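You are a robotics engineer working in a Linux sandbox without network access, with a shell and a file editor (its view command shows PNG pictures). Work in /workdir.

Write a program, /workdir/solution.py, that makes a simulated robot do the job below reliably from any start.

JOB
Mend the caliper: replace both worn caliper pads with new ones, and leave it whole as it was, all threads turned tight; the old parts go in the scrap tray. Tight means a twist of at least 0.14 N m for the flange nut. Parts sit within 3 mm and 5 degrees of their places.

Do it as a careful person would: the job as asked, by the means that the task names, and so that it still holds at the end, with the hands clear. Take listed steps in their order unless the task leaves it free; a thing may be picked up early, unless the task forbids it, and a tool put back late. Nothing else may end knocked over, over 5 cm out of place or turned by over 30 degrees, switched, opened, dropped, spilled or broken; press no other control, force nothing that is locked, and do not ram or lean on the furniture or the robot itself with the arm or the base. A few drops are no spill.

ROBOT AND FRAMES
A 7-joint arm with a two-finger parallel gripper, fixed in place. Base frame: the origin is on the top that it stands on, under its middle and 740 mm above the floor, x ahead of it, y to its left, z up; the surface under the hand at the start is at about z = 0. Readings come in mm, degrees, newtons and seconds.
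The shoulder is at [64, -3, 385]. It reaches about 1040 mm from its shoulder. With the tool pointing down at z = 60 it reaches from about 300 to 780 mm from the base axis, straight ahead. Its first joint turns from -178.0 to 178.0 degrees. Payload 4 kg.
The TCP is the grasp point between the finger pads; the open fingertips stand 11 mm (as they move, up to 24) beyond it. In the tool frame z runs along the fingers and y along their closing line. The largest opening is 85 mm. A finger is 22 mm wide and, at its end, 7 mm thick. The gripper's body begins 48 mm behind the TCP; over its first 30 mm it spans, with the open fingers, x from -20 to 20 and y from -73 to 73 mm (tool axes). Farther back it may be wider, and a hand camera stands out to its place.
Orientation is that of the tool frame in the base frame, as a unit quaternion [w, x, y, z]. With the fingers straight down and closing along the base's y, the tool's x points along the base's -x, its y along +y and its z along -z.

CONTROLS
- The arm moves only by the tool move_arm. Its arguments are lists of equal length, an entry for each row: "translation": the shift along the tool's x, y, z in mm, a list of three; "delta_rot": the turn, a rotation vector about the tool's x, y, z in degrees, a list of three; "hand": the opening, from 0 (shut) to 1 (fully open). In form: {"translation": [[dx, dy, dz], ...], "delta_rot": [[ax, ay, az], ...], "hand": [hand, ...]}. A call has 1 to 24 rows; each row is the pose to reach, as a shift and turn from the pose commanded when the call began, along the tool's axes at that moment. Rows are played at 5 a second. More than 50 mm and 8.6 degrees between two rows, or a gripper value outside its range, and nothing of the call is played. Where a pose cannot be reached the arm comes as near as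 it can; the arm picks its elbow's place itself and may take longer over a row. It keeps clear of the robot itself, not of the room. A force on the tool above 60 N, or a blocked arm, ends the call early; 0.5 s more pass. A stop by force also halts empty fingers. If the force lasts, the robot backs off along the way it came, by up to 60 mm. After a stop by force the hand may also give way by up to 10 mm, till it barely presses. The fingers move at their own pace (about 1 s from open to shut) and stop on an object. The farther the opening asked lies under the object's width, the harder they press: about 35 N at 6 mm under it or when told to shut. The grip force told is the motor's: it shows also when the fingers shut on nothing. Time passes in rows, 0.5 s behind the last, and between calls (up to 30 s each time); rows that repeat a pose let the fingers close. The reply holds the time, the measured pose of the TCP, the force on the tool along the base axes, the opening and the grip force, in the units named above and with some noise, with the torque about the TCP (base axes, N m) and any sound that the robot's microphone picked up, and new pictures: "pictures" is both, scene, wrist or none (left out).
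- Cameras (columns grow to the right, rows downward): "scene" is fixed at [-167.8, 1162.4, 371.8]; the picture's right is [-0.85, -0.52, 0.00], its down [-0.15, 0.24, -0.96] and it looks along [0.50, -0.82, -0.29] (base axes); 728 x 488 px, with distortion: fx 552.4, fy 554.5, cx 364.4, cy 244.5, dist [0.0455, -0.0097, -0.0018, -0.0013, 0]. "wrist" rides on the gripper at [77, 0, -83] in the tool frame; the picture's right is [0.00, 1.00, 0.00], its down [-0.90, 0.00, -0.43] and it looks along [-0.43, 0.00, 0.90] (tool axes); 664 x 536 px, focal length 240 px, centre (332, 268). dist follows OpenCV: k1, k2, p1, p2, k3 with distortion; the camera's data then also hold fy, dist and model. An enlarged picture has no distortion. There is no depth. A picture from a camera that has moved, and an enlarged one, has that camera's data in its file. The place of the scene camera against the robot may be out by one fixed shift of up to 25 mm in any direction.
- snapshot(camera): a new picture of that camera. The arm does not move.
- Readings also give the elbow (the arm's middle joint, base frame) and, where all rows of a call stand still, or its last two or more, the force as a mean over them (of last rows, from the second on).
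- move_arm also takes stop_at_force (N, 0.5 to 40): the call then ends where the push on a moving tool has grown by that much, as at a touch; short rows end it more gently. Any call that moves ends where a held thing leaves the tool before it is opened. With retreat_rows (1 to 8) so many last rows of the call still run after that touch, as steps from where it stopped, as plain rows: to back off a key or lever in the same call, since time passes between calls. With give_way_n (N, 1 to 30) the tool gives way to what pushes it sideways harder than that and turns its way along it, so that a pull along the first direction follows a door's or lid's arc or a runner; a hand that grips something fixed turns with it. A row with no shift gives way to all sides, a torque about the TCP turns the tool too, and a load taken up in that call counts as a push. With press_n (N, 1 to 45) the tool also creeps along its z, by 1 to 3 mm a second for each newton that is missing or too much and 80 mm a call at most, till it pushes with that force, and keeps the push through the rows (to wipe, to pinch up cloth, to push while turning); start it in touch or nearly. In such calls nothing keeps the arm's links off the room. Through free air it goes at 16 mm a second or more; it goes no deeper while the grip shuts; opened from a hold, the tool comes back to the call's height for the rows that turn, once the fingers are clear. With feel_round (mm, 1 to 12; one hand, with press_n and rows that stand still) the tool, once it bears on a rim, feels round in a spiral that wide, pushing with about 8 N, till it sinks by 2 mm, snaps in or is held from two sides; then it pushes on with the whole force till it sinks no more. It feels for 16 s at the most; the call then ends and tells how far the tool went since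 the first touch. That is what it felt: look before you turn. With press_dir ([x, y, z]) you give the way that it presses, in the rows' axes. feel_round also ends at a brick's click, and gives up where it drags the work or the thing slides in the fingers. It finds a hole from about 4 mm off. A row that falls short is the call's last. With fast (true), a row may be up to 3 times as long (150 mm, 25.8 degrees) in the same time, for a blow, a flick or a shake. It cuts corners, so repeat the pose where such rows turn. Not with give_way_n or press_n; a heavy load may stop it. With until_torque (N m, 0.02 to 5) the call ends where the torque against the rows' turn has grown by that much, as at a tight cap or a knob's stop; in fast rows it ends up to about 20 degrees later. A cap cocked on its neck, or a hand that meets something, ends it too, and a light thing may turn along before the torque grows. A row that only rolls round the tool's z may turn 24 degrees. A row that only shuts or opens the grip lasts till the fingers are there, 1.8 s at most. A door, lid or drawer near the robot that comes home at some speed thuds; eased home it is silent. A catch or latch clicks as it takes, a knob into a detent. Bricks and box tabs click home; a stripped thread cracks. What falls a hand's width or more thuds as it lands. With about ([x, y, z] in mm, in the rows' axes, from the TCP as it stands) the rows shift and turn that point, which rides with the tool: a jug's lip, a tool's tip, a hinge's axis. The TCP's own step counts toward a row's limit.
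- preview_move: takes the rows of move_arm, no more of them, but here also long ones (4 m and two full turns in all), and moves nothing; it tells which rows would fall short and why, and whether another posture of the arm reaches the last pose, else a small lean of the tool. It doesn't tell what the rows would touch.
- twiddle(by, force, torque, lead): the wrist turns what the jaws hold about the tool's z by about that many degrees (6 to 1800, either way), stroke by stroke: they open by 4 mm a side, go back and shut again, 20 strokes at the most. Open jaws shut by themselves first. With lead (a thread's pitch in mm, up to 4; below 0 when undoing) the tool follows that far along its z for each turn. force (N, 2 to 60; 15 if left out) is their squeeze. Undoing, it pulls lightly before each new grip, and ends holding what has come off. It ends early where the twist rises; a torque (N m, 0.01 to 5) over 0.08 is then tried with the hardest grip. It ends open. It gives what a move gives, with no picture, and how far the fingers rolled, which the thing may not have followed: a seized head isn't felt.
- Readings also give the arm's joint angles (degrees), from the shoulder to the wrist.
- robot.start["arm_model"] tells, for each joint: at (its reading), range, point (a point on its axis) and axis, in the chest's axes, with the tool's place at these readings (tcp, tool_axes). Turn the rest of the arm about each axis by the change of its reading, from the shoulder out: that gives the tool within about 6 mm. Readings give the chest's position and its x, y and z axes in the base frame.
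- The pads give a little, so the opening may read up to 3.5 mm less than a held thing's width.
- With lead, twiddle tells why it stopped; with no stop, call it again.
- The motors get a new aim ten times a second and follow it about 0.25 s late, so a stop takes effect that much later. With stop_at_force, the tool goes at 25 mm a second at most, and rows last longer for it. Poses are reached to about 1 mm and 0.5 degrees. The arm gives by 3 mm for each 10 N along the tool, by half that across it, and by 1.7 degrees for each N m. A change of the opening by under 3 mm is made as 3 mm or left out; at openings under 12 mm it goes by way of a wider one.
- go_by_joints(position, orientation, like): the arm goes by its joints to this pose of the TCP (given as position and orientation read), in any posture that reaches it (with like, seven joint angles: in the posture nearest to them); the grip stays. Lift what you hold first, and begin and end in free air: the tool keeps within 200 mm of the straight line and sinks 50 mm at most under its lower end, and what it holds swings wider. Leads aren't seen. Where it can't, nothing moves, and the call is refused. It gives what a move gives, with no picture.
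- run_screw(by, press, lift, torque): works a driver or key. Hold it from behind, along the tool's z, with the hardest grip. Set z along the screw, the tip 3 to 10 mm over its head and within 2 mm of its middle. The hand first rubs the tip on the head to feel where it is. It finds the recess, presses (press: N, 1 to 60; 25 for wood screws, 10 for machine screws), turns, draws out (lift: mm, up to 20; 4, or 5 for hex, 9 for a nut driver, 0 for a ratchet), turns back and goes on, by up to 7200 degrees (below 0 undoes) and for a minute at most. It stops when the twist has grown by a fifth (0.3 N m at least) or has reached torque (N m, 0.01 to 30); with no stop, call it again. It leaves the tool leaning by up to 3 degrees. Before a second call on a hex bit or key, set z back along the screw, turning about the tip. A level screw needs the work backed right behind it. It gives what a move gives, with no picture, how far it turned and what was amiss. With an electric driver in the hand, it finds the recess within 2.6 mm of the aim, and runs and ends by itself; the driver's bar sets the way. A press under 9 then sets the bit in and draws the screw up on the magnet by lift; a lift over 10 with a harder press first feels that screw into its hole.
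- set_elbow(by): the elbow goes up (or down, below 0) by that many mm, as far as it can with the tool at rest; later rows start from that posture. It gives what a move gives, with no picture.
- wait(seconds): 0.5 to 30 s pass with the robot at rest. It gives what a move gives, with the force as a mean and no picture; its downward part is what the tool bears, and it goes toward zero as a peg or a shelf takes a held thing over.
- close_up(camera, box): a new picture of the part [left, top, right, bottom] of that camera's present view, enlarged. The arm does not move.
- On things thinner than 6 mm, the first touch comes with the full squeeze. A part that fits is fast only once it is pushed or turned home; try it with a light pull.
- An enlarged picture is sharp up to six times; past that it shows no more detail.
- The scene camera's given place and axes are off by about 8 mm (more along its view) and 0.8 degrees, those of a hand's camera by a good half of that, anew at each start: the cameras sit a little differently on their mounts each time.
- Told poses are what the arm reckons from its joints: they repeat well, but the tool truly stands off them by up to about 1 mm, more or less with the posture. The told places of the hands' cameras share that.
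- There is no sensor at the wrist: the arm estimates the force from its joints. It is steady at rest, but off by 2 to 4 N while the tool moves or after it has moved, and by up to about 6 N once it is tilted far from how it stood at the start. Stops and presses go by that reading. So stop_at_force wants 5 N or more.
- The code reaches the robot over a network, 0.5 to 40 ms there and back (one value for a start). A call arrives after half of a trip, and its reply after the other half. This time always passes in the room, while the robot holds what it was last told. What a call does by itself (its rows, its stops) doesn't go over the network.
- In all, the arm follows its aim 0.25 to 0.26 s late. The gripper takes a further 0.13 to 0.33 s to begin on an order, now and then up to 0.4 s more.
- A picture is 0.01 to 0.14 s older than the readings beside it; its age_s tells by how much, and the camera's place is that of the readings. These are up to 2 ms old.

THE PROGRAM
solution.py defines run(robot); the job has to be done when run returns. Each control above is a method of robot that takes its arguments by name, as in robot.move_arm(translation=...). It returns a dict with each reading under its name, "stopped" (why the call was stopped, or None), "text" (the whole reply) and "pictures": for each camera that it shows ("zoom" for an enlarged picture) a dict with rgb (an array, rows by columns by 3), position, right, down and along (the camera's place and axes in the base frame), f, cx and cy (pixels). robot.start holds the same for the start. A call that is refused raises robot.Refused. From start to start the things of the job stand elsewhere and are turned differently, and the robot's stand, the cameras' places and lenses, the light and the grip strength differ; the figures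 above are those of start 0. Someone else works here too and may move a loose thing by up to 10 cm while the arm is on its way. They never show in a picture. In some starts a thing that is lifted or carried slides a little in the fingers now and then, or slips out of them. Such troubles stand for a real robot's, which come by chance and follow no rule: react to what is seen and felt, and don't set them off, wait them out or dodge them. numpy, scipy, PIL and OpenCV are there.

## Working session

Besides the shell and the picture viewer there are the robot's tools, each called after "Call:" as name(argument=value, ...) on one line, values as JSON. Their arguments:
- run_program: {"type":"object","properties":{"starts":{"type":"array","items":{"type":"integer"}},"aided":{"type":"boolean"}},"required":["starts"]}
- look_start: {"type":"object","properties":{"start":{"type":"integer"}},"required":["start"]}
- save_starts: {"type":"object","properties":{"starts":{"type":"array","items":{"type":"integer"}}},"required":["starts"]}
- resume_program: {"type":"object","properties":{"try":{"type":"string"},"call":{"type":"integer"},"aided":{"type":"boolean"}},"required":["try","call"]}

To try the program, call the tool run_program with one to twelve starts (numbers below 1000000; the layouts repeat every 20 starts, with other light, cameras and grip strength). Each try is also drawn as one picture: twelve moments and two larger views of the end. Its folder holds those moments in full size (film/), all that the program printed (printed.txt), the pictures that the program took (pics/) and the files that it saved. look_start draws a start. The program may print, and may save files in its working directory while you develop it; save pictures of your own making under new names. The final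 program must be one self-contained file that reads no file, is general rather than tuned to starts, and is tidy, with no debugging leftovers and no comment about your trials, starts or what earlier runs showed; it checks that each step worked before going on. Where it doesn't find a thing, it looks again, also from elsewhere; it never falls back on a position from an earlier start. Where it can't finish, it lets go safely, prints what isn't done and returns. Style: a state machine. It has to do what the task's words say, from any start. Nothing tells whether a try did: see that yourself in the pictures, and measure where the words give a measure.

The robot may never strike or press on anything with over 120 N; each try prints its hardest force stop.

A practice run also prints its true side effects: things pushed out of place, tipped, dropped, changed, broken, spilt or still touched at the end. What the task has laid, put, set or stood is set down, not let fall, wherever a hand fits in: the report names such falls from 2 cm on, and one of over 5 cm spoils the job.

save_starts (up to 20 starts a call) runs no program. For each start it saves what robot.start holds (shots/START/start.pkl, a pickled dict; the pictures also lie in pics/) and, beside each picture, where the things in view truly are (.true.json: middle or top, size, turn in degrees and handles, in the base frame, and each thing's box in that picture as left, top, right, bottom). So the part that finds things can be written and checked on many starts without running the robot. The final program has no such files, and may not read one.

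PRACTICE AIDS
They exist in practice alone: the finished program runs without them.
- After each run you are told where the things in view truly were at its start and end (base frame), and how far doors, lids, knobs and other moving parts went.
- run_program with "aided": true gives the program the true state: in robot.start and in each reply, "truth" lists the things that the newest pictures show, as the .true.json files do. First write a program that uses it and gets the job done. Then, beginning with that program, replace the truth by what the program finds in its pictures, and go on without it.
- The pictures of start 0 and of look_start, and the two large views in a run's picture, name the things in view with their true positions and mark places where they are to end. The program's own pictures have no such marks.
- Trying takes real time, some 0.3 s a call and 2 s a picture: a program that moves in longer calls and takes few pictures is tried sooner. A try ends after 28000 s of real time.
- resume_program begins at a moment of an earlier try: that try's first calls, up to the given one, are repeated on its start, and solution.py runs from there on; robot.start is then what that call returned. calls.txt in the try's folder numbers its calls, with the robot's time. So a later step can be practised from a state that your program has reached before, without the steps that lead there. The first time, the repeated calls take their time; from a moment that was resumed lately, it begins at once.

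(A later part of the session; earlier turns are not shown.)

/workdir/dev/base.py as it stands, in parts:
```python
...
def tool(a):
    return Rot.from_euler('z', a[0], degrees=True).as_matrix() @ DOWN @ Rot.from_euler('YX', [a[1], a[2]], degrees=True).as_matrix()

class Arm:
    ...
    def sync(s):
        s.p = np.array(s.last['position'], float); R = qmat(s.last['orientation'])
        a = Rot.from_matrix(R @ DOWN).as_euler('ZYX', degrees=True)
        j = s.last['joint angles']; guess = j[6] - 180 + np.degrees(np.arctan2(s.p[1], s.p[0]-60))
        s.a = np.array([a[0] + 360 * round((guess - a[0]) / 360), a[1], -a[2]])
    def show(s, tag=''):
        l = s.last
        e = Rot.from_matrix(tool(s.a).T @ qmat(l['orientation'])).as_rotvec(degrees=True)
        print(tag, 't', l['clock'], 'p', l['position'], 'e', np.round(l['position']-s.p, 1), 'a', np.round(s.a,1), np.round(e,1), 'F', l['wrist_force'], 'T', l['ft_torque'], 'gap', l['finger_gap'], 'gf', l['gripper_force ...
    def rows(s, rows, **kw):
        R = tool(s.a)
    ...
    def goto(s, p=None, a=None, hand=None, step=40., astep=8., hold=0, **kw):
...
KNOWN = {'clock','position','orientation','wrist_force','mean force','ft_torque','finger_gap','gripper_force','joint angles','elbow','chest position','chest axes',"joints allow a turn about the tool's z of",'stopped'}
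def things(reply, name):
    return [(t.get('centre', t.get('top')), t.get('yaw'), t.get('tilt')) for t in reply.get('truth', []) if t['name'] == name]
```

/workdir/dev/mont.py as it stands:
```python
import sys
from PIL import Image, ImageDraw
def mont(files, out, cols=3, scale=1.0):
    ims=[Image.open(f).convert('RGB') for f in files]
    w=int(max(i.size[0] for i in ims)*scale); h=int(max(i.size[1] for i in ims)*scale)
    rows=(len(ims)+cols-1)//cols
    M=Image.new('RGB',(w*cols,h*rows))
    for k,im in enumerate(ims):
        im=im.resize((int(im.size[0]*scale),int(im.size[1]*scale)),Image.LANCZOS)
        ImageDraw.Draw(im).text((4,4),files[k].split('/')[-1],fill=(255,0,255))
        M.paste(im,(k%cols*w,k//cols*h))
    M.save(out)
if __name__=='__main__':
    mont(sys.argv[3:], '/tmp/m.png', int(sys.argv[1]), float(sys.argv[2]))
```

```bash
cd /workdir; python3 - <<'EOF'
s=open('dev/base.py').read()
s=s.replace("""'q7', l['joint angles'][6], 'el', l['elbow'][2], l['stopped'] or '', [x for x in l['text'].split('\\n') if x.split(':')[0] not in KNOWN])""","""'q7', l['joint angles'][6], (l['stopped'] or '')[:70], *[x for x in l['text'].split('\\n') if x.split(':')[0] not in KNOWN and not x.startswith('stopped')])""")
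open('dev/base.py','w').write(s)
EOF
cat > dev/e5.py <<'EOF'
def run(robot):
    a = Arm(robot); t0=time.time()
    C = np.array([275.,480,0])
    V = lambda *v: C + np.array(v, float)
    def cu(box, cam='wrist', name=None):
        z = robot.close_up(camera=cam, box=box)
        if name: print('   ', name, things(z, name))
        return z
    for k,sx in enumerate((-20.5,20.5)):
        ang=[0,-35,0]; R=tool(ang)
        tip = V(sx,0,95.5) + [2.5,0,0]
        tcp = tip - 23*R[:,2]
        a.goto(tcp+[0,0,60], ang, hand=42); a.show('pre')
        a.goto(tcp+[0,0,20]); a.goto(tcp, step=5, hold=1, stop_at_force=8); a.show('at tab')
        cu([232,260,432,421]); cu([320,215,420,300],'scene')
        a.goto(hand=0); a.show('grip')
        a.goto(tcp+[0,0,80], step=5, stop_at_force=15); a.show('lift')
        cu([150,100,514,394], name='worn caliper pad')
        ang=[-90,40,0]; R=tool(ang)
        tip = V(0,250+(20 if k==0 else -50),16+12); tcp = tip-23*R[:,2]
        a.goto(tcp+[0,0,140], ang); a.show('over tray')
        cu([150,100,514,394], name='worn caliper pad')
        a.goto(tcp+[0,0,25]); a.goto(tcp-[0,0,8], step=3, stop_at_force=6); a.show('down')
        cu([130,250,400,450],'scene', name='worn caliper pad')
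        a.goto(hand=45); a.goto(a.p+[0,0,150]); cu([150,100,514,394], name='worn caliper pad')
    a.goto(V(60,0,170),[0],hand=85, hold=1); cu([200,130,464,343])
    a.goto(V(0,60,170),[-90], hold=1); cu([200,130,464,343])
    a.goto(V(-19,25,140),[-90], hold=1); cu([252,180,412,309])
    for k,(sx,dx,y0,y1) in enumerate(((-44.8,-20.5,-90,-90),(30.2,20.5,-270,-90))):
        a.goto(V(sx,-230,170),[y0],hand=20); cu([200,200,464,413])
        a.goto(V(sx,-230,100)); a.goto(V(sx,-230,86),step=4,hold=1); a.show('at new')
        a.goto(hand=0); a.show('grip'); cu([232,200,432,421], name='new caliper pad')
        a.goto(V(sx,-230,110),step=5); a.goto(V(sx,-230,190)); cu([232,200,432,421], name='new caliper pad')
        a.goto(V(dx,0,190),[y1]); a.goto(V(dx,0,168),hold=1); a.show('over slot'); cu([232,200,432,421], name='new caliper pad'); cu([320,205,420,300],'scene')
        a.goto(V(dx,0,108),step=3,stop_at_force=8); a.show('insert'); cu([232,200,432,421], name='new caliper pad')
        a.goto(hand=16); a.goto(V(dx,0,170)); cu([232,200,432,421], name='new caliper pad')
    print('real', time.time()-t0)
EOF
cat dev/base.py dev/e5.py > solution.py
```

```text
(no output)
```

Call:
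resume_program(try="005_start0", call=100, aided=true)

```text
start 0: the program ran to its end; ended at 377 s after 74 calls; force stops 0; side effects: none; picture: runs/006_start0/film.png
truly, at the start (base frame, mm): pad retainer middle [275.0, 480.0, 92.0], turned -90.0 degrees; new caliper pad middle [236.0, 250.0, 45.0], turned -90.0 degrees; new caliper pad middle [311.0, 250.0, 45.0], turned -90.0 degrees; flange nut middle [275.0, 550.0, 104.0], turned -90.0 degrees; flange nut middle [275.0, 410.0, 104.0], turned -90.0 degrees; worn caliper pad middle [256.0, 480.0, 73.0], turned -90.0 degrees; worn caliper pad middle [294.0, 480.0, 73.0], turned 90.0 degrees; scrap top [275.0, 730.0, 16.0], turned -90.0 degrees; brake caliper middle [275.0, 480.0, 63.0], turned -90.0 degrees; caliper board middle [305.0, 480.0, 13.0], turned -90.0 degrees; caliper leaflet middle [568.0, 471.0, 133.0], turned -90.0 degrees
truly, at the end (base frame, mm): pad retainer middle [396.0, 501.0, 19.0], turned -90.0 degrees; new caliper pad middle [261.0, 480.0, 73.0], turned -90.0 degrees; new caliper pad middle [290.0, 481.0, 73.0], turned 90.0 degrees; flange nut middle [385.0, 380.0, 18.0], turned -120.0 degrees; flange nut middle [385.0, 331.0, 18.0], turned -120.0 degrees; worn caliper pad middle [277.0, 773.0, 20.0], turned -180.0 degrees; worn caliper pad middle [274.0, 701.0, 20.0], turned 0.0 degrees; scrap top [275.0, 730.0, 16.0], turned -90.0 degrees; brake caliper middle [275.0, 480.0, 63.0], turned -90.0 degrees; caliper board middle [305.0, 480.0, 13.0], turned -90.0 degrees; caliper leaflet middle [568.0, 471.0, 133.0], turned -90.0 degrees; scrap tray middle [275.0, 730.0, 27.0], turned -90.0 degrees
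 worn caliper pad [([277.0, 773.0, 20.0], -180.0, 90), ([273.0, 706.0, 39.0], 0.0, 74)]
    worn caliper pad [([277.0, 773.0, 20.0], -180.0, 90), ([274.0, 701.0, 20.0], 0.0, 90)]
at new t 338.3 p [231.9, 248.1, 82.3] e [ 1.7 -1.9 -3.7] a [-90.   0.   0.] [-0.   0.5  0.2] F [0.8, -0.7, 0.0] T [0.04, -0.09, 0.22] gap 20.1 gf 0.0 q7 26.9 
grip t 339.6 p [231.2, 248.1, 82.4] e [ 1.  -1.9 -3.6] a [-90.   0.   0.] [0.2 0.5 0.1] F [-1.6, -1.7, -0.6] T [0.23, 0.03, 0.2] gap 4.8 gf 33.4 q7 27.0 
    new caliper pad [([237.0, 250.0, 45.0], -90.0, 1), ([311.0, 250.0, 45.0], -90.0, 0)]
    new caliper pad [([237.0, 249.0, 149.0], -90.0, 0), ([311.0, 250.0, 45.0], -90.0, 0)]
over slot t 345.0 p [255.8, 476.4, 165.7] e [ 1.3 -3.6 -2.3] a [-90.   0.   0.] [-0.   0.5  0.2] F [3.5, 0.0, -4.8] T [-0.28, 0.42, 0.22] gap 4.8 gf 33.0 q7 19.5 
    new caliper pad [([261.0, 478.0, 129.0], -90.0, 0), ([311.0, 250.0, 45.0], -90.0, 0)]
insert t 350.0 p [255.7, 477.8, 110.0] e [0. 0. 0.] a [-90.2   0.6   0.1] [ 0. -0.  0.] F [1.5, 0.5, -3.3] T [-0.36, 0.3, 0.16] gap 4.8 gf 32.8 q7 19.0 stopped in row 20: the force on the tool changed by as much as was ask
    new caliper pad [([261.0, 480.0, 73.0], -90.0, 0), ([311.0, 250.0, 45.0], -90.0, 0)]
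    new caliper pad [([261.0, 480.0, 73.0], -90.0, 0), ([311.0, 250.0, 45.0], -90.0, 0)]
at new t 360.0 p [305.7, 250.0, 87.1] e [0.5 0.  1.1] a [-270.    0.    0.] [ 0.1  0.1 -0.2] F [2.0, -0.1, -1.2] T [-0.01, 0.0, -0.04] gap 20.1 gf 0.2 q7 -81.5 
grip t 361.1 p [305.3, 250.0, 86.9] e [0.1 0.  0.9] a [-270.    0.    0.] [-0.   0.2 -0.2] F [0.9, -0.3, -1.3] T [0.01, 0.14, -0.04] gap 4.8 gf 32.7 q7 -81.5 
    new caliper pad [([261.0, 480.0, 73.0], -90.0, 0), ([311.0, 250.0, 45.0], -90.0, 0)]
    new caliper pad [([261.0, 480.0, 73.0], -90.0, 0), ([311.0, 250.0, 149.0], -90.0, 0)]
over slot t 369.8 p [295.4, 480.2, 168.5] e [-0.1  0.2  0.5] a [-90.   0.   0.] [-0.1 -0.1  0.2] F [1.0, -0.6, -5.2] T [-0.04, 0.02, 0.09] gap 4.8 gf 32.7 q7 23.0 
    new caliper pad [([261.0, 480.0, 73.0], -90.0, 0), ([290.0, 481.0, 127.0], 90.0, 0)]
insert t 374.5 p [295.5, 480.2, 114.8] e [0. 0. 0.] a [-89.8  -0.1  -0.1] [ 0.  0. -0.] F [0.4, 0.0, -3.9] T [-0.02, 0.02, 0.11] gap 4.8 gf 33.4 q7 23.8 stopped in row 20: the force on the tool changed by as much as was ask
    new caliper pad [([261.0, 480.0, 73.0], -90.0, 0), ([290.0, 480.0, 73.0], 90.0, 0)]
    new caliper pad [([261.0, 480.0, 73.0], -90.0, 0), ([290.0, 481.0, 73.0], 90.0, 0)]
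real 96.61802673339844
```

```bash
cd /workdir; cut -c1-250 runs/006_start0/printed.txt; ls runs/006_start0/pics/*.png | xargs -n1 basename | tr '\n' ' '
```

```text
pre t 285.6 p [243.7, 481.2, 174.3] e [-0.1  1.2 -0. ] a [  0. -35.  -0.] [ 0.2 -0.2  0.4] F [3.6, -0.2, -2.6] T [-0.12, -0.03, 0.06] gap 42.5 gf 0.1 q7 54.6 
at tab t 288.1 p [243.7, 480.3, 113.6] e [-0.1  0.3 -0.7] a [  0. -35.  -0.] [ 0.3 -0.1  0.3] F [0.7, 0.1, -2.3] T [-0.07, -0.26, -0.01] gap 42.5 gf 0.1 q7 48.0 
grip t 290.2 p [243.7, 480.2, 113.9] e [-0.1  0.2 -0.4] a [  0. -35.  -0.] [ 0.4 -0.2  0.4] F [1.2, -0.3, -1.8] T [-0.12, -0.23, -0.07] gap 27.9 gf 35.1 q7 48.0 
lift t 294.2 p [243.6, 480.6, 194.1] e [-0.2  0.6 -0.2] a [  0. -35.  -0.] [ 0.2 -0.   0.3] F [1.7, 0.9, -4.9] T [-0.4, -0.39, -0.14] gap 27.9 gf 34.7 q7 56.9 
    worn caliper pad [([256.0, 481.0, 153.0], -90.0, 0), ([294.0, 480.0, 73.0], 90.0, 0)]
over tray t 298.0 p [276.5, 736.0, 183.8] e [ 1.5  0.8 -1.8] a [-90.  40.   0.] [-0.1 -0.2  0. ] F [2.1, -1.3, -3.4] T [-0.1, 0.15, 0.44] gap 27.9 gf 34.7 q7 40.2 
    worn caliper pad [([277.0, 772.0, 161.0], 180.0, 75), ([294.0, 480.0, 73.0], 90.0, 0)]
down t 302.3 p [276.3, 735.3, 41.0] e [0. 0. 0.] a [-90.2  40.2   0.1] [-0.  0. -0.] F [1.5, 0.5, -0.3] T [-0.06, 0.14, 0.34] gap 27.9 gf 34.4 q7 44.9 stopped in row 11: the force on the tool changed by as much as was ask
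    worn caliper pad [([277.0, 773.0, 22.0], -180.0, 84), ([294.0, 480.0, 73.0], 90.0, 0)]
    worn caliper pad [([277.0, 773.0, 20.0], -180.0, 90), ([294.0, 480.0, 73.0], 90.0, 0)]
pre t 308.4 p [283.8, 481.0, 175.8] e [-1.   1.   1.5] a [  0. -35.   0.] [-0.  -0.2 -0.1] F [2.5, -1.0, -2.5] T [-0.03, -0.19, 0.08] gap 42.5 gf 0.2 q7 58.2 
at tab t 310.9 p [284.3, 480.8, 115.6] e [-0.5  0.8  1.3] a [  0. -35.   0.] [ 0.1 -0.2 -0. ] F [0.3, -0.5, -2.8] T [-0.19, -0.55, 0.16] gap 42.5 gf 0.0 q7 51.4 
grip t 312.3 p [284.4, 480.6, 115.9] e [-0.4  0.6  1.6] a [  0. -35.   0.] [ 0.3 -0.2  0. ] F [0.5, -1.2, -1.9] T [-0.25, -0.49, 0.12] gap 27.9 gf 34.8 q7 51.4 
lift t 316.3 p [284.5, 480.9, 195.7] e [-0.3  0.9  1.4] a [  0. -35.   0.] [ 0.1 -0.   0.1] F [1.7, -0.9, -7.1] T [-0.27, -0.41, 0.05] gap 27.9 gf 35.0 q7 60.6 
    worn caliper pad [([277.0, 773.0, 20.0], -180.0, 90), ([294.0, 481.0, 153.0], 90.0, 0)]
over tray t 320.0 p [274.4, 665.9, 185.3] e [-0.6  0.7 -0.3] a [-90.  40.   0.] [ 0.1 -0.5  0.1] F [2.0, -0.4, -3.5] T [-0.04, 0.11, 0.2] gap 27.9 gf 34.8 q7 46.4 
    worn caliper pad [([277.0, 773.0, 20.0], -180.0, 90), ([275.0, 705.0, 165.0], 0.0, 74)]
down t 323.2 p [272.9, 667.4, 59.6] e [0. 0. 0.] a [-90.   39.3  -0.1] [-0. -0.  0.] F [-0.6, 0.1, -2.7] T [0.05, -0.07, 0.17] gap 27.9 gf 34.9 q7 49.1 stopped in row 7: the force on the tool changed by as much as was aske
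    worn caliper pad [([277.0, 773.0, 20.0], -180.0, 90), ([273.0, 706.0, 39.0], 0.0, 74)]
    worn caliper pad [([277.0, 773.0, 20.0], -180.0, 90), ([274.0, 701.0, 20.0], 0.0, 90)]
at new t 338.3 p [231.9, 248.1, 82.3] e [ 1.7 -1.9 -3.7] a [-90.   0.   0.] [-0.   0.5  0.2] F [0.8, -0.7, 0.0] T [0.04, -0.09, 0.22] gap 20.1 gf 0.0 q7 26.9 
grip t 339.6 p [231.2, 248.1, 82.4] e [ 1.  -1.9 -3.6] a [-90.   0.   0.] [0.2 0.5 0.1] F [-1.6, -1.7, -0.6] T [0.23, 0.03, 0.2] gap 4.8 gf 33.4 q7 27.0 
    new caliper pad [([237.0, 250.0, 45.0], -90.0, 1), ([311.0, 250.0, 45.0], -90.0, 0)]
    new caliper pad [([237.0, 249.0, 149.0], -90.0, 0), ([311.0, 250.0, 45.0], -90.0, 0)]
over slot t 345.0 p [255.8, 476.4, 165.7] e [ 1.3 -3.6 -2.3] a [-90.   0.   0.] [-0.   0.5  0.2] F [3.5, 0.0, -4.8] T [-0.28, 0.42, 0.22] gap 4.8 gf 33.0 q7 19.5 
    new caliper pad [([261.0, 478.0, 129.0], -90.0, 0), ([311.0, 250.0, 45.0], -90.0, 0)]
insert t 350.0 p [255.7, 477.8, 110.0] e [0. 0. 0.] a [-90.2   0.6   0.1] [ 0. -0.  0.] F [1.5, 0.5, -3.3] T [-0.36, 0.3, 0.16] gap 4.8 gf 32.8 q7 19.0 stopped in row 20: the force on the tool changed by as much as was ask
    new caliper pad [([261.0, 480.0, 73.0], -90.0, 0), ([311.0, 250.0, 45.0], -90.0, 0)]
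    new caliper pad [([261.0, 480.0, 73.0], -90.0, 0), ([311.0, 250.0, 45.0], -90.0, 0)]
at new t 360.0 p [305.7, 250.0, 87.1] e [0.5 0.  1.1] a [-270.    0.    0.] [ 0.1  0.1 -0.2] F [2.0, -0.1, -1.2] T [-0.01, 0.0, -0.04] gap 20.1 gf 0.2 q7 -81.5 
grip t 361.1 p [305.3, 250.0, 86.9] e [0.1 0.  0.9] a [-270.    0.    0.] [-0.   0.2 -0.2] F [0.9, -0.3, -1.3] T [0.01, 0.14, -0.04] gap 4.8 gf 32.7 q7 -81.5 
    new caliper pad [([261.0, 480.0, 73.0], -90.0, 0), ([311.0, 250.0, 45.0], -90.0, 0)]
    new caliper pad [([261.0, 480.0, 73.0], -90.0, 0), ([311.0, 250.0, 149.0], -90.0, 0)]
over slot t 369.8 p [295.4, 480.2, 168.5] e [-0.1  0.2  0.5] a [-90.   0.   0.] [-0.1 -0.1  0.2] F [1.0, -0.6, -5.2] T [-0.04, 0.02, 0.09] gap 4.8 gf 32.7 q7 23.0 
    new caliper pad [([261.0, 480.0, 73.0], -90.0, 0), ([290.0, 481.0, 127.0], 90.0, 0)]
insert t 374.5 p [295.5, 480.2, 114.8] e [0. 0. 0.] a [-89.8  -0.1  -0.1] [ 0.  0. -0.] F [0.4, 0.0, -3.9] T [-0.02, 0.02, 0.11] gap 4.8 gf 33.4 q7 23.8 stopped in row 20: the force on the tool changed by as much as was ask
    new caliper pad [([261.0, 480.0, 73.0], -90.0, 0), ([290.0, 480.0, 73.0], 90.0, 0)]
    new caliper pad [([261.0, 480.0, 73.0], -90.0, 0), ([290.0, 481.0, 73.0], 90.0, 0)]
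real 96.61802673339844
129_zoom.png 133_zoom.png 134_zoom.png 138_zoom.png 140_zoom.png 143_zoom.png 146_zoom.png 151_zoom.png 152_zoom.png 155_zoom.png 157_zoom.png 160_zoom.png 164_zoom.png 166_zoom.png 168_zoom.png 170_zoom.png 172_zoom.png 176_zoom.png 179_zoom.png 183_zoom.png 184_zoom.png 186_zoom.png 189_zoom.png 191_zoom.png 195_zoom.png 199_zoom.png 202_zoom.png 203_zoom.png 205_zoom.png 208_zoom.png 
```

```bash
cd /workdir/runs/006_start0/pics; python3 ../../../dev/mont.py 3 0.85 133_zoom.png 138_zoom.png 160_zoom.png 166_zoom.png 168_zoom.png 170_zoom.png 179_zoom.png 183_zoom.png 208_zoom.png
```

```text
(no output)
```

View /tmp/m.png

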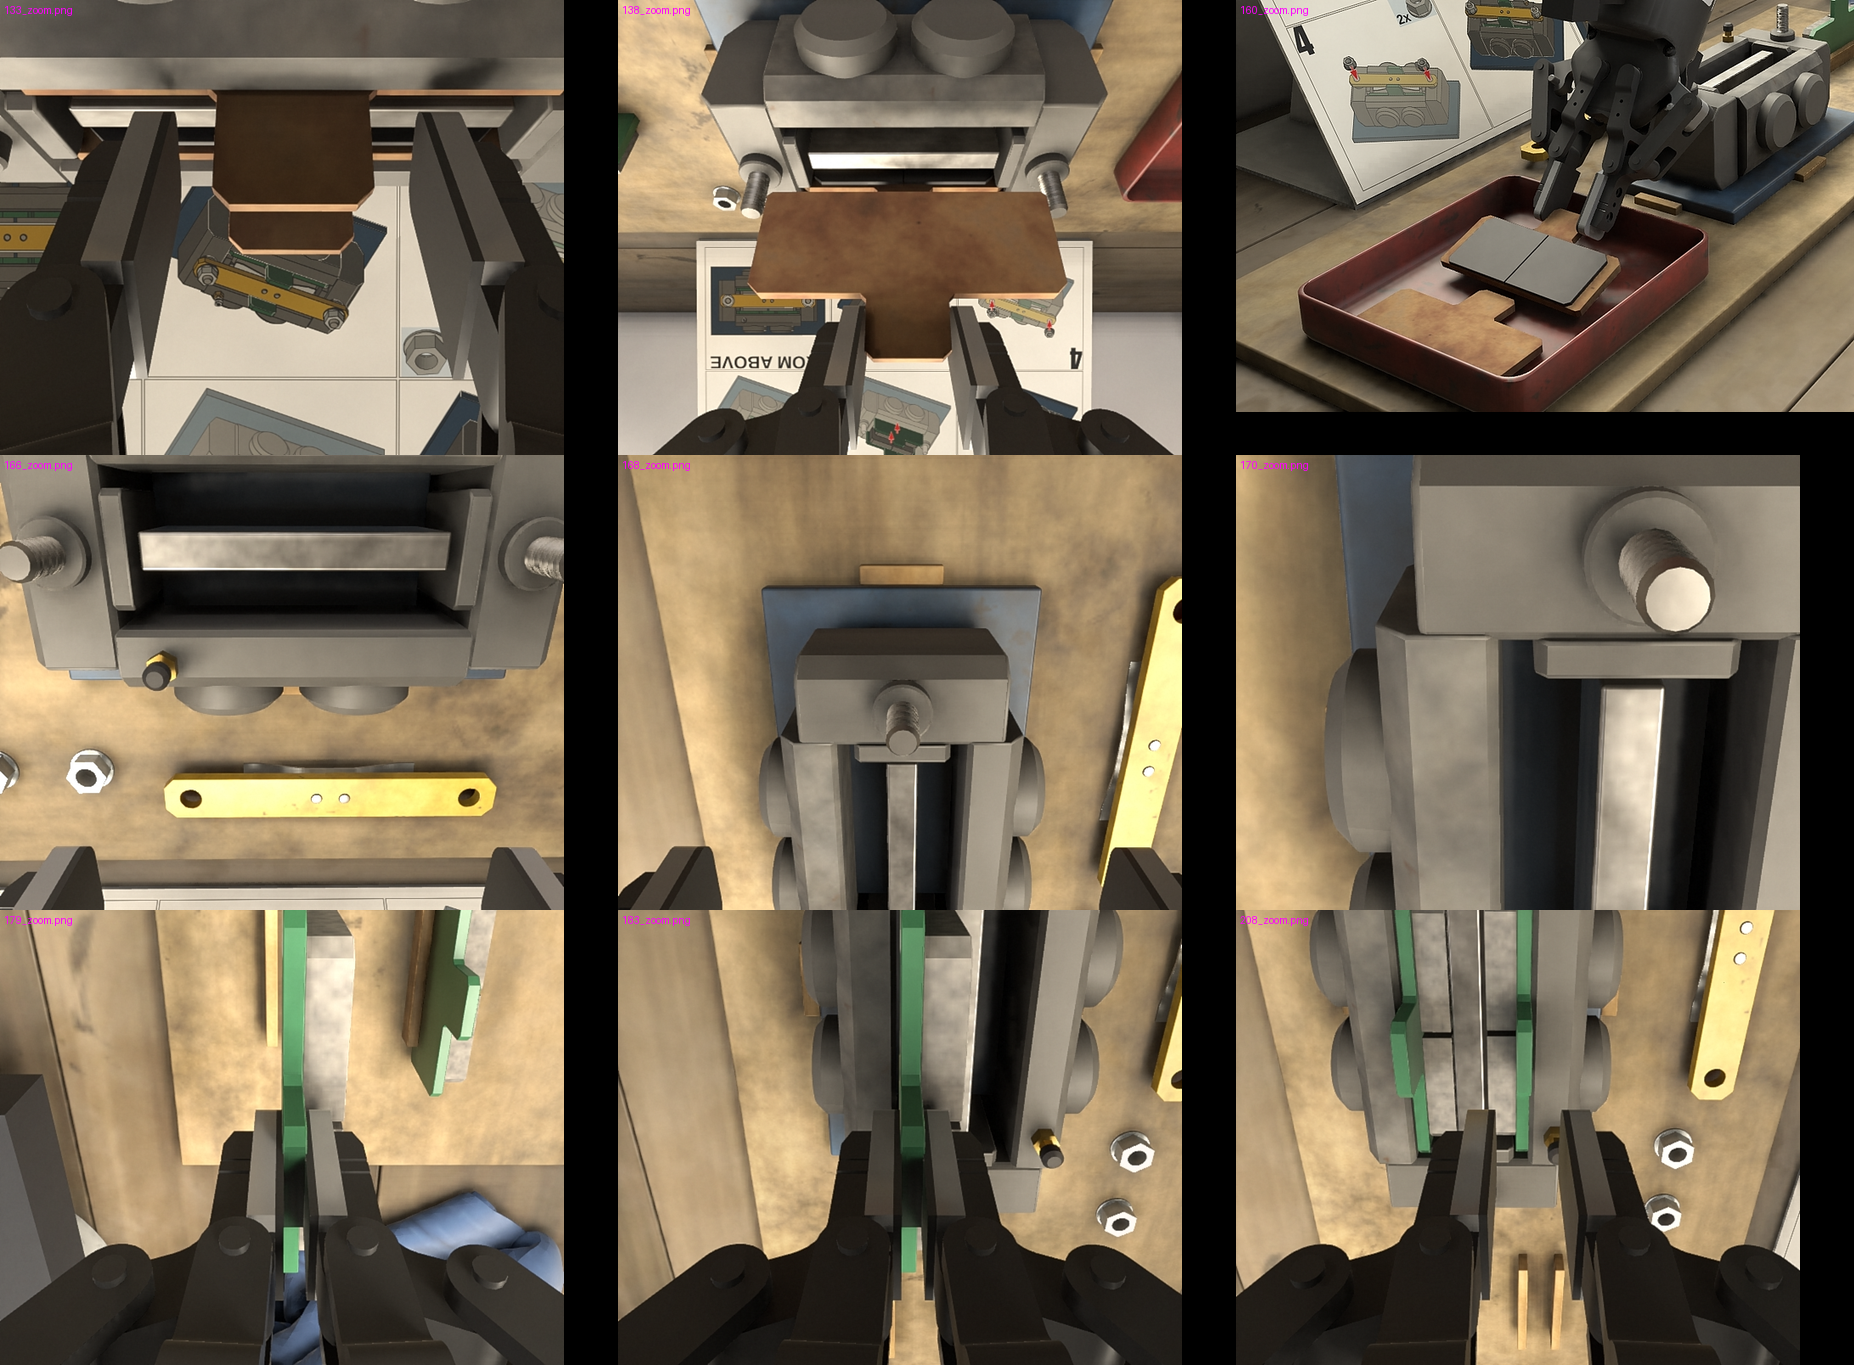

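```bash
cd /workdir; tail -1 runs/006_start0/calls.txt; cat > dev/e6.py <<'EOF'
def run(robot):
    a = Arm(robot); t0=time.time()
    C = np.array([275.,480,0])
    V = lambda *v: C + np.array(v, float)
    def cu(box, cam='wrist', name=None):
        z = robot.close_up(camera=cam, box=box)
        if name: print('   ', name, things(z, name))
        return z
    def fine(p, **kw):
        a.goto(p, **kw); a.p = a.p + 0.6*(a.last['position']-a.p); return a.goto(p)
    fine(V(121,50,100), a=[-90], hand=34); cu([200,150,464,363])
    a.goto(V(121,50,41.5), step=10, hold=1); a.goto(hand=0); a.show('grip ret')
    a.goto(V(121,50,160)); fine(V(0,29,160)); cu([200,100,464,400], name='pad retainer')
    a.goto(V(0,29,146), hold=1); a.show('over'); cu([200,100,464,400], name='pad retainer')
    a.goto(V(0,29,108), step=3, stop_at_force=7); a.show('seat'); cu([200,100,464,400], name='pad retainer')
    a.goto(hand=30); a.goto(V(0,29,170));  cu([200,100,464,400], name='pad retainer')
    for k,(sy,n) in enumerate(((-70,(110,-149)),(70,(110,-100)))):
        fine(V(*n,170), a=[-90], hand=30); fine(V(*n,70)); cu([262,230,402,343])
        a.goto(V(*n,38.5), step=8, hold=1); a.goto(hand=0); a.show('grip nut')
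        a.goto(V(*n,170)); fine(V(0,sy,170)); cu([272,270,392,367], name='flange nut')
        fine(V(0,sy,146)); a.show('over'); cu([272,270,392,367], name='flange nut')
        a.goto(V(0,sy,128), step=1.5, stop_at_force=6); a.show('on stud'); cu([272,270,392,367], name='flange nut')
        if k==0:
            for i in range(6):
                a.last = robot.twiddle(by=720, lead=1.5, force=30, torque=0.3); a.sync(); a.show('tw'); a.hand=a.last['finger_gap']; print(a.last['stopped'])
                cu([272,270,392,367], name='flange nut')
                if a.last['stopped']: break
        else:
            a.goto(a=[-270], astep=20, press_n=5); a.show('pressturn'); cu([272,270,392,367], name='flange nut')
            for i in range(10):
                a.goto(hand=25); a.goto(a=[30], astep=23.9); a.goto(hand=10); a.show('grip')
                a.goto(V(0,sy,a.p[2]-1.25), [-270], astep=23.9, until_torque=0.25); a.show('turn'); cu([272,270,392,367], name='flange nut')
                if a.last['stopped']: break
            a.last=robot.wait(seconds=0.5); a.show('w')
            for i in range(4):
                a.goto(hand=0, a=a.a-[3,0,0], hold=1); a.show('more')
            cu([272,270,392,367], name='flange nut')
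            a.goto(hand=28); a.show('open')
        a.goto(V(0,sy,170)); cu([200,150,464,363], name='flange nut')
    print('real', time.time()-t0)
EOF
cat dev/base.py dev/e6.py > solution.py
```

```text
174 376.7 s close_up
```

Call:
resume_program(try="006_start0", call=174, aided=true)

```text
start 0: the program ran to its end; ended at 633 s after 75 calls; force stops 0; side effects: none; picture: runs/007_start0/film.png
truly, at the start (base frame, mm): pad retainer middle [275.0, 480.0, 92.0], turned -90.0 degrees; new caliper pad middle [236.0, 250.0, 45.0], turned -90.0 degrees; new caliper pad middle [311.0, 250.0, 45.0], turned -90.0 degrees; flange nut middle [275.0, 550.0, 104.0], turned -90.0 degrees; flange nut middle [275.0, 410.0, 104.0], turned -90.0 degrees; worn caliper pad middle [256.0, 480.0, 73.0], turned -90.0 degrees; worn caliper pad middle [294.0, 480.0, 73.0], turned 90.0 degrees; scrap top [275.0, 730.0, 16.0], turned -90.0 degrees; brake caliper middle [275.0, 480.0, 63.0], turned -90.0 degrees; caliper board middle [305.0, 480.0, 13.0], turned -90.0 degrees; caliper leaflet middle [568.0, 471.0, 133.0], turned -90.0 degrees
truly, at the end (base frame, mm): pad retainer middle [275.0, 481.0, 92.0], turned -90.0 degrees; new caliper pad middle [260.0, 480.0, 73.0], turned -90.0 degrees; new caliper pad middle [290.0, 480.0, 73.0], turned 90.0 degrees; flange nut middle [275.0, 550.0, 112.0], turned -49.0 degrees; flange nut middle [275.0, 410.0, 104.0], turned -141.0 degrees; worn caliper pad middle [277.0, 774.0, 20.0], turned -180.0 degrees; worn caliper pad middle [273.0, 701.0, 20.0], turned -1.0 degrees; scrap top [275.0, 730.0, 16.0], turned -90.0 degrees; brake caliper middle [275.0, 480.0, 63.0], turned -90.0 degrees;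 caliper board middle [305.0, 480.0, 13.0], turned -90.0 degrees; scrap tray middle [275.0, 730.0, 27.0], turned -90.0 degrees; caliper leaflet middle [568.0, 471.0, 133.0], turned -90.0 degrees
5.0, 550.0, 149.0], -120.0, 0), ([275.0, 410.0, 104.0], -141.0, 0)]
over t 607.0 p [274.5, 550.2, 145.3] e [-0.5  0.2 -0.7] a [-90.   0.   0.] [-0.1 -0.2 -0.2] F [1.1, 0.6, -0.1] T [-0.19, 0.06, 0.05] gap 16.7 gf 34.9 q7 11.8 
    flange nut [([275.0, 550.0, 124.0], -120.0, 0), ([275.0, 410.0, 104.0], -141.0, 0)]
on stud t 609.9 p [274.9, 549.9, 134.8] e [0. 0. 0.] a [-89.8  -0.1  -0.1] [ 0.  0. -0.] F [2.0, 1.4, -1.2] T [-0.3, 0.28, 0.06] gap 16.7 gf 34.5 q7 11.6 stopped in row 12: the force on the tool changed by as much as was ask
    flange nut [([275.0, 550.0, 113.0], -120.0, 0), ([275.0, 410.0, 104.0], -141.0, 0)]
pressturn t 615.2 p [274.9, 549.5, 133.9] e [0. 0. 0.] a [-2.696e+02 -2.000e-01  0.000e+00] [-0. -0.  0.] F [-1.3, -2.5, 6.3] T [-0.02, -0.24, 0.21] gap 16.7 gf 34.9 q7 -138.4 
    flange nut [([275.0, 550.0, 113.0], 61.0, 0), ([275.0, 410.0, 104.0], -141.0, 0)]
grip t 623.0 p [275.2, 550.0, 133.4] e [ 0.3  0.5 -0.5] a [30.  0.  0.] [ 0.1 -0.2  0.5] F [2.5, -2.5, 6.7] T [-0.11, 0.3, -0.07] gap 17.3 gf 21.5 q7 109.0 
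turn t 626.1 p [275.3, 549.5, 133.0] e [0. 0. 0.] a [-66.9  -0.1   0.2] [ 0. -0.  0.] F [1.9, -0.5, -1.0] T [-0.13, 0.04, 0.06] gap 16.7 gf 34.5 q7 37.0 stopped in row 5: the torque grew by the amount asked; the commanded p
    flange nut [([275.0, 550.0, 112.0], -37.0, 0), ([275.0, 410.0, 104.0], -141.0, 0)]
w t 627.1 p [275.3, 549.5, 133.0] e [0. 0. 0.] a [-66.9  -0.1   0.2] [-0.  -0.  -0.1] F [2.0, -0.3, -1.4] T [-0.12, 0.05, 0.09] gap 16.7 gf 35.1 q7 37.1 
more t 628.1 p [275.3, 549.5, 133.0] e [0. 0. 0.] a [-69.9  -0.1   0.2] [-0.  -0.  -0.4] F [1.3, 0.0, -2.2] T [-0.08, -0.08, 0.06] gap 16.7 gf 34.8 q7 34.9 
more t 629.0 p [275.3, 549.5, 133.0] e [0. 0. 0.] a [-72.9  -0.1   0.2] [-0.  -0.  -0.3] F [2.4, -0.6, -1.3] T [0.07, 0.22, 0.07] gap 16.7 gf 35.1 q7 32.2 
more t 630.0 p [275.3, 549.5, 133.0] e [0. 0. 0.] a [-75.9  -0.1   0.2] [-0.  -0.  -0.2] F [2.0, 1.1, -1.3] T [-0.17, 0.21, 0.03] gap 16.7 gf 34.4 q7 29.6 
more t 630.9 p [275.3, 549.4, 132.9] e [ 0.  -0.1 -0.1] a [-78.9  -0.1   0.2] [-0.  -0.  -0.1] F [1.5, 0.1, 0.0] T [-0.08, 0.17, 0.09] gap 16.7 gf 34.8 q7 27.1 
    flange nut [([275.0, 550.0, 112.0], -49.0, 0), ([275.0, 410.0, 104.0], -141.0, 0)]
open t 632.1 p [275.3, 549.4, 132.9] e [ 0.  -0.1 -0.1] a [-78.9  -0.1   0.2] [-0.  -0.  -0.1] F [1.4, 0.1, 0.1] T [-0.07, 0.13, 0.1] gap 27.9 gf 0.1 q7 27.1 
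    flange nut [([275.0, 550.0, 112.0], -49.0, 0), ([275.0, 410.0, 104.0], -141.0, 0)]
real 276.02251744270325
```

```bash
cd /workdir; cut -c1-270 runs/007_start0/printed.txt | sed -e 's/ e \[[^]]*\]//' 
```

```text
grip ret t 383.3 p [395.7, 530.6, 42.4] a [-90.   0.   0.] [ 0.1 -0.1 -0.1] F [1.7, -0.5, 0.8] T [0.05, 0.23, 0.05] gap 22.1 gf 34.9 q7 30.4 
    pad retainer [([275.0, 481.0, 136.0], -90.0, 0)]
over t 387.7 p [274.5, 509.6, 145.5] a [-90.   0.   0.] [ 0.2  0.  -0.1] F [1.4, -0.5, -3.4] T [0.01, -0.01, 0.08] gap 22.1 gf 34.7 q7 20.9 
    pad retainer [([275.0, 480.0, 122.0], -90.0, 0)]
seat t 391.0 p [274.9, 509.8, 115.0] a [-89.9   0.    0.2] [-0.  0. -0.] F [1.6, -0.8, -4.7] T [0.09, 0.16, 0.3] gap 22.1 gf 34.9 q7 20.6 stopped in row 13: the force on the tool changed by as much as was ask
    pad retainer [([275.0, 481.0, 92.0], -90.0, 0)]
    pad retainer [([275.0, 481.0, 92.0], -90.0, 0)]
grip nut t 400.3 p [385.4, 330.7, 38.5] a [-90.   0.   0.] [ 0.2  0.  -0.2] F [3.3, -0.8, 0.5] T [-0.02, 0.37, 0.08] gap 16.7 gf 34.7 q7 39.7 
    flange nut [([385.0, 380.0, 18.0], -120.0, 0), ([275.0, 410.0, 149.0], -120.0, 0)]
over t 405.2 p [274.9, 410.3, 146.3] a [-90.   0.   0.] [ 0.2  0.  -0.2] F [1.5, -0.4, -2.5] T [-0.17, 0.14, 0.04] gap 16.7 gf 34.8 q7 24.7 
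    flange nut [([385.0, 380.0, 18.0], -120.0, 0), ([275.0, 410.0, 125.0], -120.0, 0)]
on stud t 407.6 p [275.0, 409.8, 134.4] a [-89.8   0.    0.2] [-0. -0.  0.] F [1.6, 0.2, -0.4] T [-0.19, 0.08, 0.02] gap 16.7 gf 34.7 q7 24.6 stopped in row 9: the force on the tool changed by as much as was aske
    flange nut [([385.0, 380.0, 18.0], -120.0, 0), ([275.0, 410.0, 113.0], -120.0, 0)]
tw t 457.3 p [275.0, 410.1, 131.3] a [-2.702e+02 -2.000e-01 -0.000e+00] [ 0. -0. -0.] F [3.2, 1.1, -0.7] T [-0.31, 0.19, 0.01] gap 25.8 gf 0.1 q7 -121.0  fingers rolled: 720.0 strokes: 5
None
    flange nut [([385.0, 380.0, 18.0], -120.0, 0), ([275.0, 410.0, 110.0], -120.0, 0)]
tw t 516.4 p [274.8, 409.4, 128.8] a [-2.698e+02 -2.000e-01  4.000e-01] [-0.  0.  0.] F [2.7, 0.3, -2.6] T [-0.16, 0.31, -0.03] gap 25.8 gf 0.0 q7 -122.3  fingers rolled: 720.0 strokes: 5
None
    flange nut [([385.0, 380.0, 18.0], -120.0, 0), ([275.0, 410.0, 107.0], -120.0, 0)]
tw t 575.8 p [274.5, 409.8, 127.5] a [-269.6   -0.6    0.8] [ 0. -0. -0.] F [2.3, -0.8, 0.1] T [0.01, 0.29, 0.07] gap 25.8 gf 0.1 q7 -122.1  fingers rolled: 720.0 strokes: 5
None
    flange nut [([385.0, 380.0, 18.0], -120.0, 0), ([275.0, 410.0, 104.0], -119.0, 0)]
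tw t 588.5 p [274.8, 410.2, 127.3] a [-290.4   -0.8    0.6] [-0.  0.  0.] F [3.7, 0.6, -0.2] T [-0.24, 0.48, 0.15] gap 25.8 gf 0.1 q7 -138.6 the twist at the wrist rose to the torque asked for fingers rolled: 12.0 strokes: 2
the twist at the wrist rose to the torque asked for
    flange nut [([385.0, 380.0, 18.0], -120.0, 0), ([275.0, 410.0, 104.0], -141.0, 0)]
    flange nut [([385.0, 380.0, 18.0], -120.0, 0), ([275.0, 410.0, 104.0], -141.0, 0)]
grip nut t 601.5 p [384.8, 379.8, 38.7] a [-90.   0.   0.] [-0.1 -0.1 -0.2] F [1.5, -0.4, -2.4] T [-0.05, 0.08, 0.25] gap 16.7 gf 35.0 q7 24.0 
    flange nut [([275.0, 550.0, 149.0], -120.0, 0), ([275.0, 410.0, 104.0], -141.0, 0)]
over t 607.0 p [274.5, 550.2, 145.3] a [-90.   0.   0.] [-0.1 -0.2 -0.2] F [1.1, 0.6, -0.1] T [-0.19, 0.06, 0.05] gap 16.7 gf 34.9 q7 11.8 
    flange nut [([275.0, 550.0, 124.0], -120.0, 0), ([275.0, 410.0, 104.0], -141.0, 0)]
on stud t 609.9 p [274.9, 549.9, 134.8] a [-89.8  -0.1  -0.1] [ 0.  0. -0.] F [2.0, 1.4, -1.2] T [-0.3, 0.28, 0.06] gap 16.7 gf 34.5 q7 11.6 stopped in row 12: the force on the tool changed by as much as was ask
    flange nut [([275.0, 550.0, 113.0], -120.0, 0), ([275.0, 410.0, 104.0], -141.0, 0)]
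pressturn t 615.2 p [274.9, 549.5, 133.9] a [-2.696e+02 -2.000e-01  0.000e+00] [-0. -0.  0.] F [-1.3, -2.5, 6.3] T [-0.02, -0.24, 0.21] gap 16.7 gf 34.9 q7 -138.4 
    flange nut [([275.0, 550.0, 113.0], 61.0, 0), ([275.0, 410.0, 104.0], -141.0, 0)]
grip t 623.0 p [275.2, 550.0, 133.4] a [30.  0.  0.] [ 0.1 -0.2  0.5] F [2.5, -2.5, 6.7] T [-0.11, 0.3, -0.07] gap 17.3 gf 21.5 q7 109.0 
turn t 626.1 p [275.3, 549.5, 133.0] a [-66.9  -0.1   0.2] [ 0. -0.  0.] F [1.9, -0.5, -1.0] T [-0.13, 0.04, 0.06] gap 16.7 gf 34.5 q7 37.0 stopped in row 5: the torque grew by the amount asked; the commanded p
    flange nut [([275.0, 550.0, 112.0], -37.0, 0), ([275.0, 410.0, 104.0], -141.0, 0)]
w t 627.1 p [275.3, 549.5, 133.0] a [-66.9  -0.1   0.2] [-0.  -0.  -0.1] F [2.0, -0.3, -1.4] T [-0.12, 0.05, 0.09] gap 16.7 gf 35.1 q7 37.1 
more t 628.1 p [275.3, 549.5, 133.0] a [-69.9  -0.1   0.2] [-0.  -0.  -0.4] F [1.3, 0.0, -2.2] T [-0.08, -0.08, 0.06] gap 16.7 gf 34.8 q7 34.9 
more t 629.0 p [275.3, 549.5, 133.0] a [-72.9  -0.1   0.2] [-0.  -0.  -0.3] F [2.4, -0.6, -1.3] T [0.07, 0.22, 0.07] gap 16.7 gf 35.1 q7 32.2 
more t 630.0 p [275.3, 549.5, 133.0] a [-75.9  -0.1   0.2] [-0.  -0.  -0.2] F [2.0, 1.1, -1.3] T [-0.17, 0.21, 0.03] gap 16.7 gf 34.4 q7 29.6 
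more t 630.9 p [275.3, 549.4, 132.9] a [-78.9  -0.1   0.2] [-0.  -0.  -0.1] F [1.5, 0.1, 0.0] T [-0.08, 0.17, 0.09] gap 16.7 gf 34.8 q7 27.1 
    flange nut [([275.0, 550.0, 112.0], -49.0, 0), ([275.0, 410.0, 104.0], -141.0, 0)]
open t 632.1 p [275.3, 549.4, 132.9] a [-78.9  -0.1   0.2] [-0.  -0.  -0.1] F [1.4, 0.1, 0.1] T [-0.07, 0.13, 0.1] gap 27.9 gf 0.1 q7 27.1 
    flange nut [([275.0, 550.0, 112.0], -49.0, 0), ([275.0, 410.0, 104.0], -141.0, 0)]
real 276.02251744270325
```

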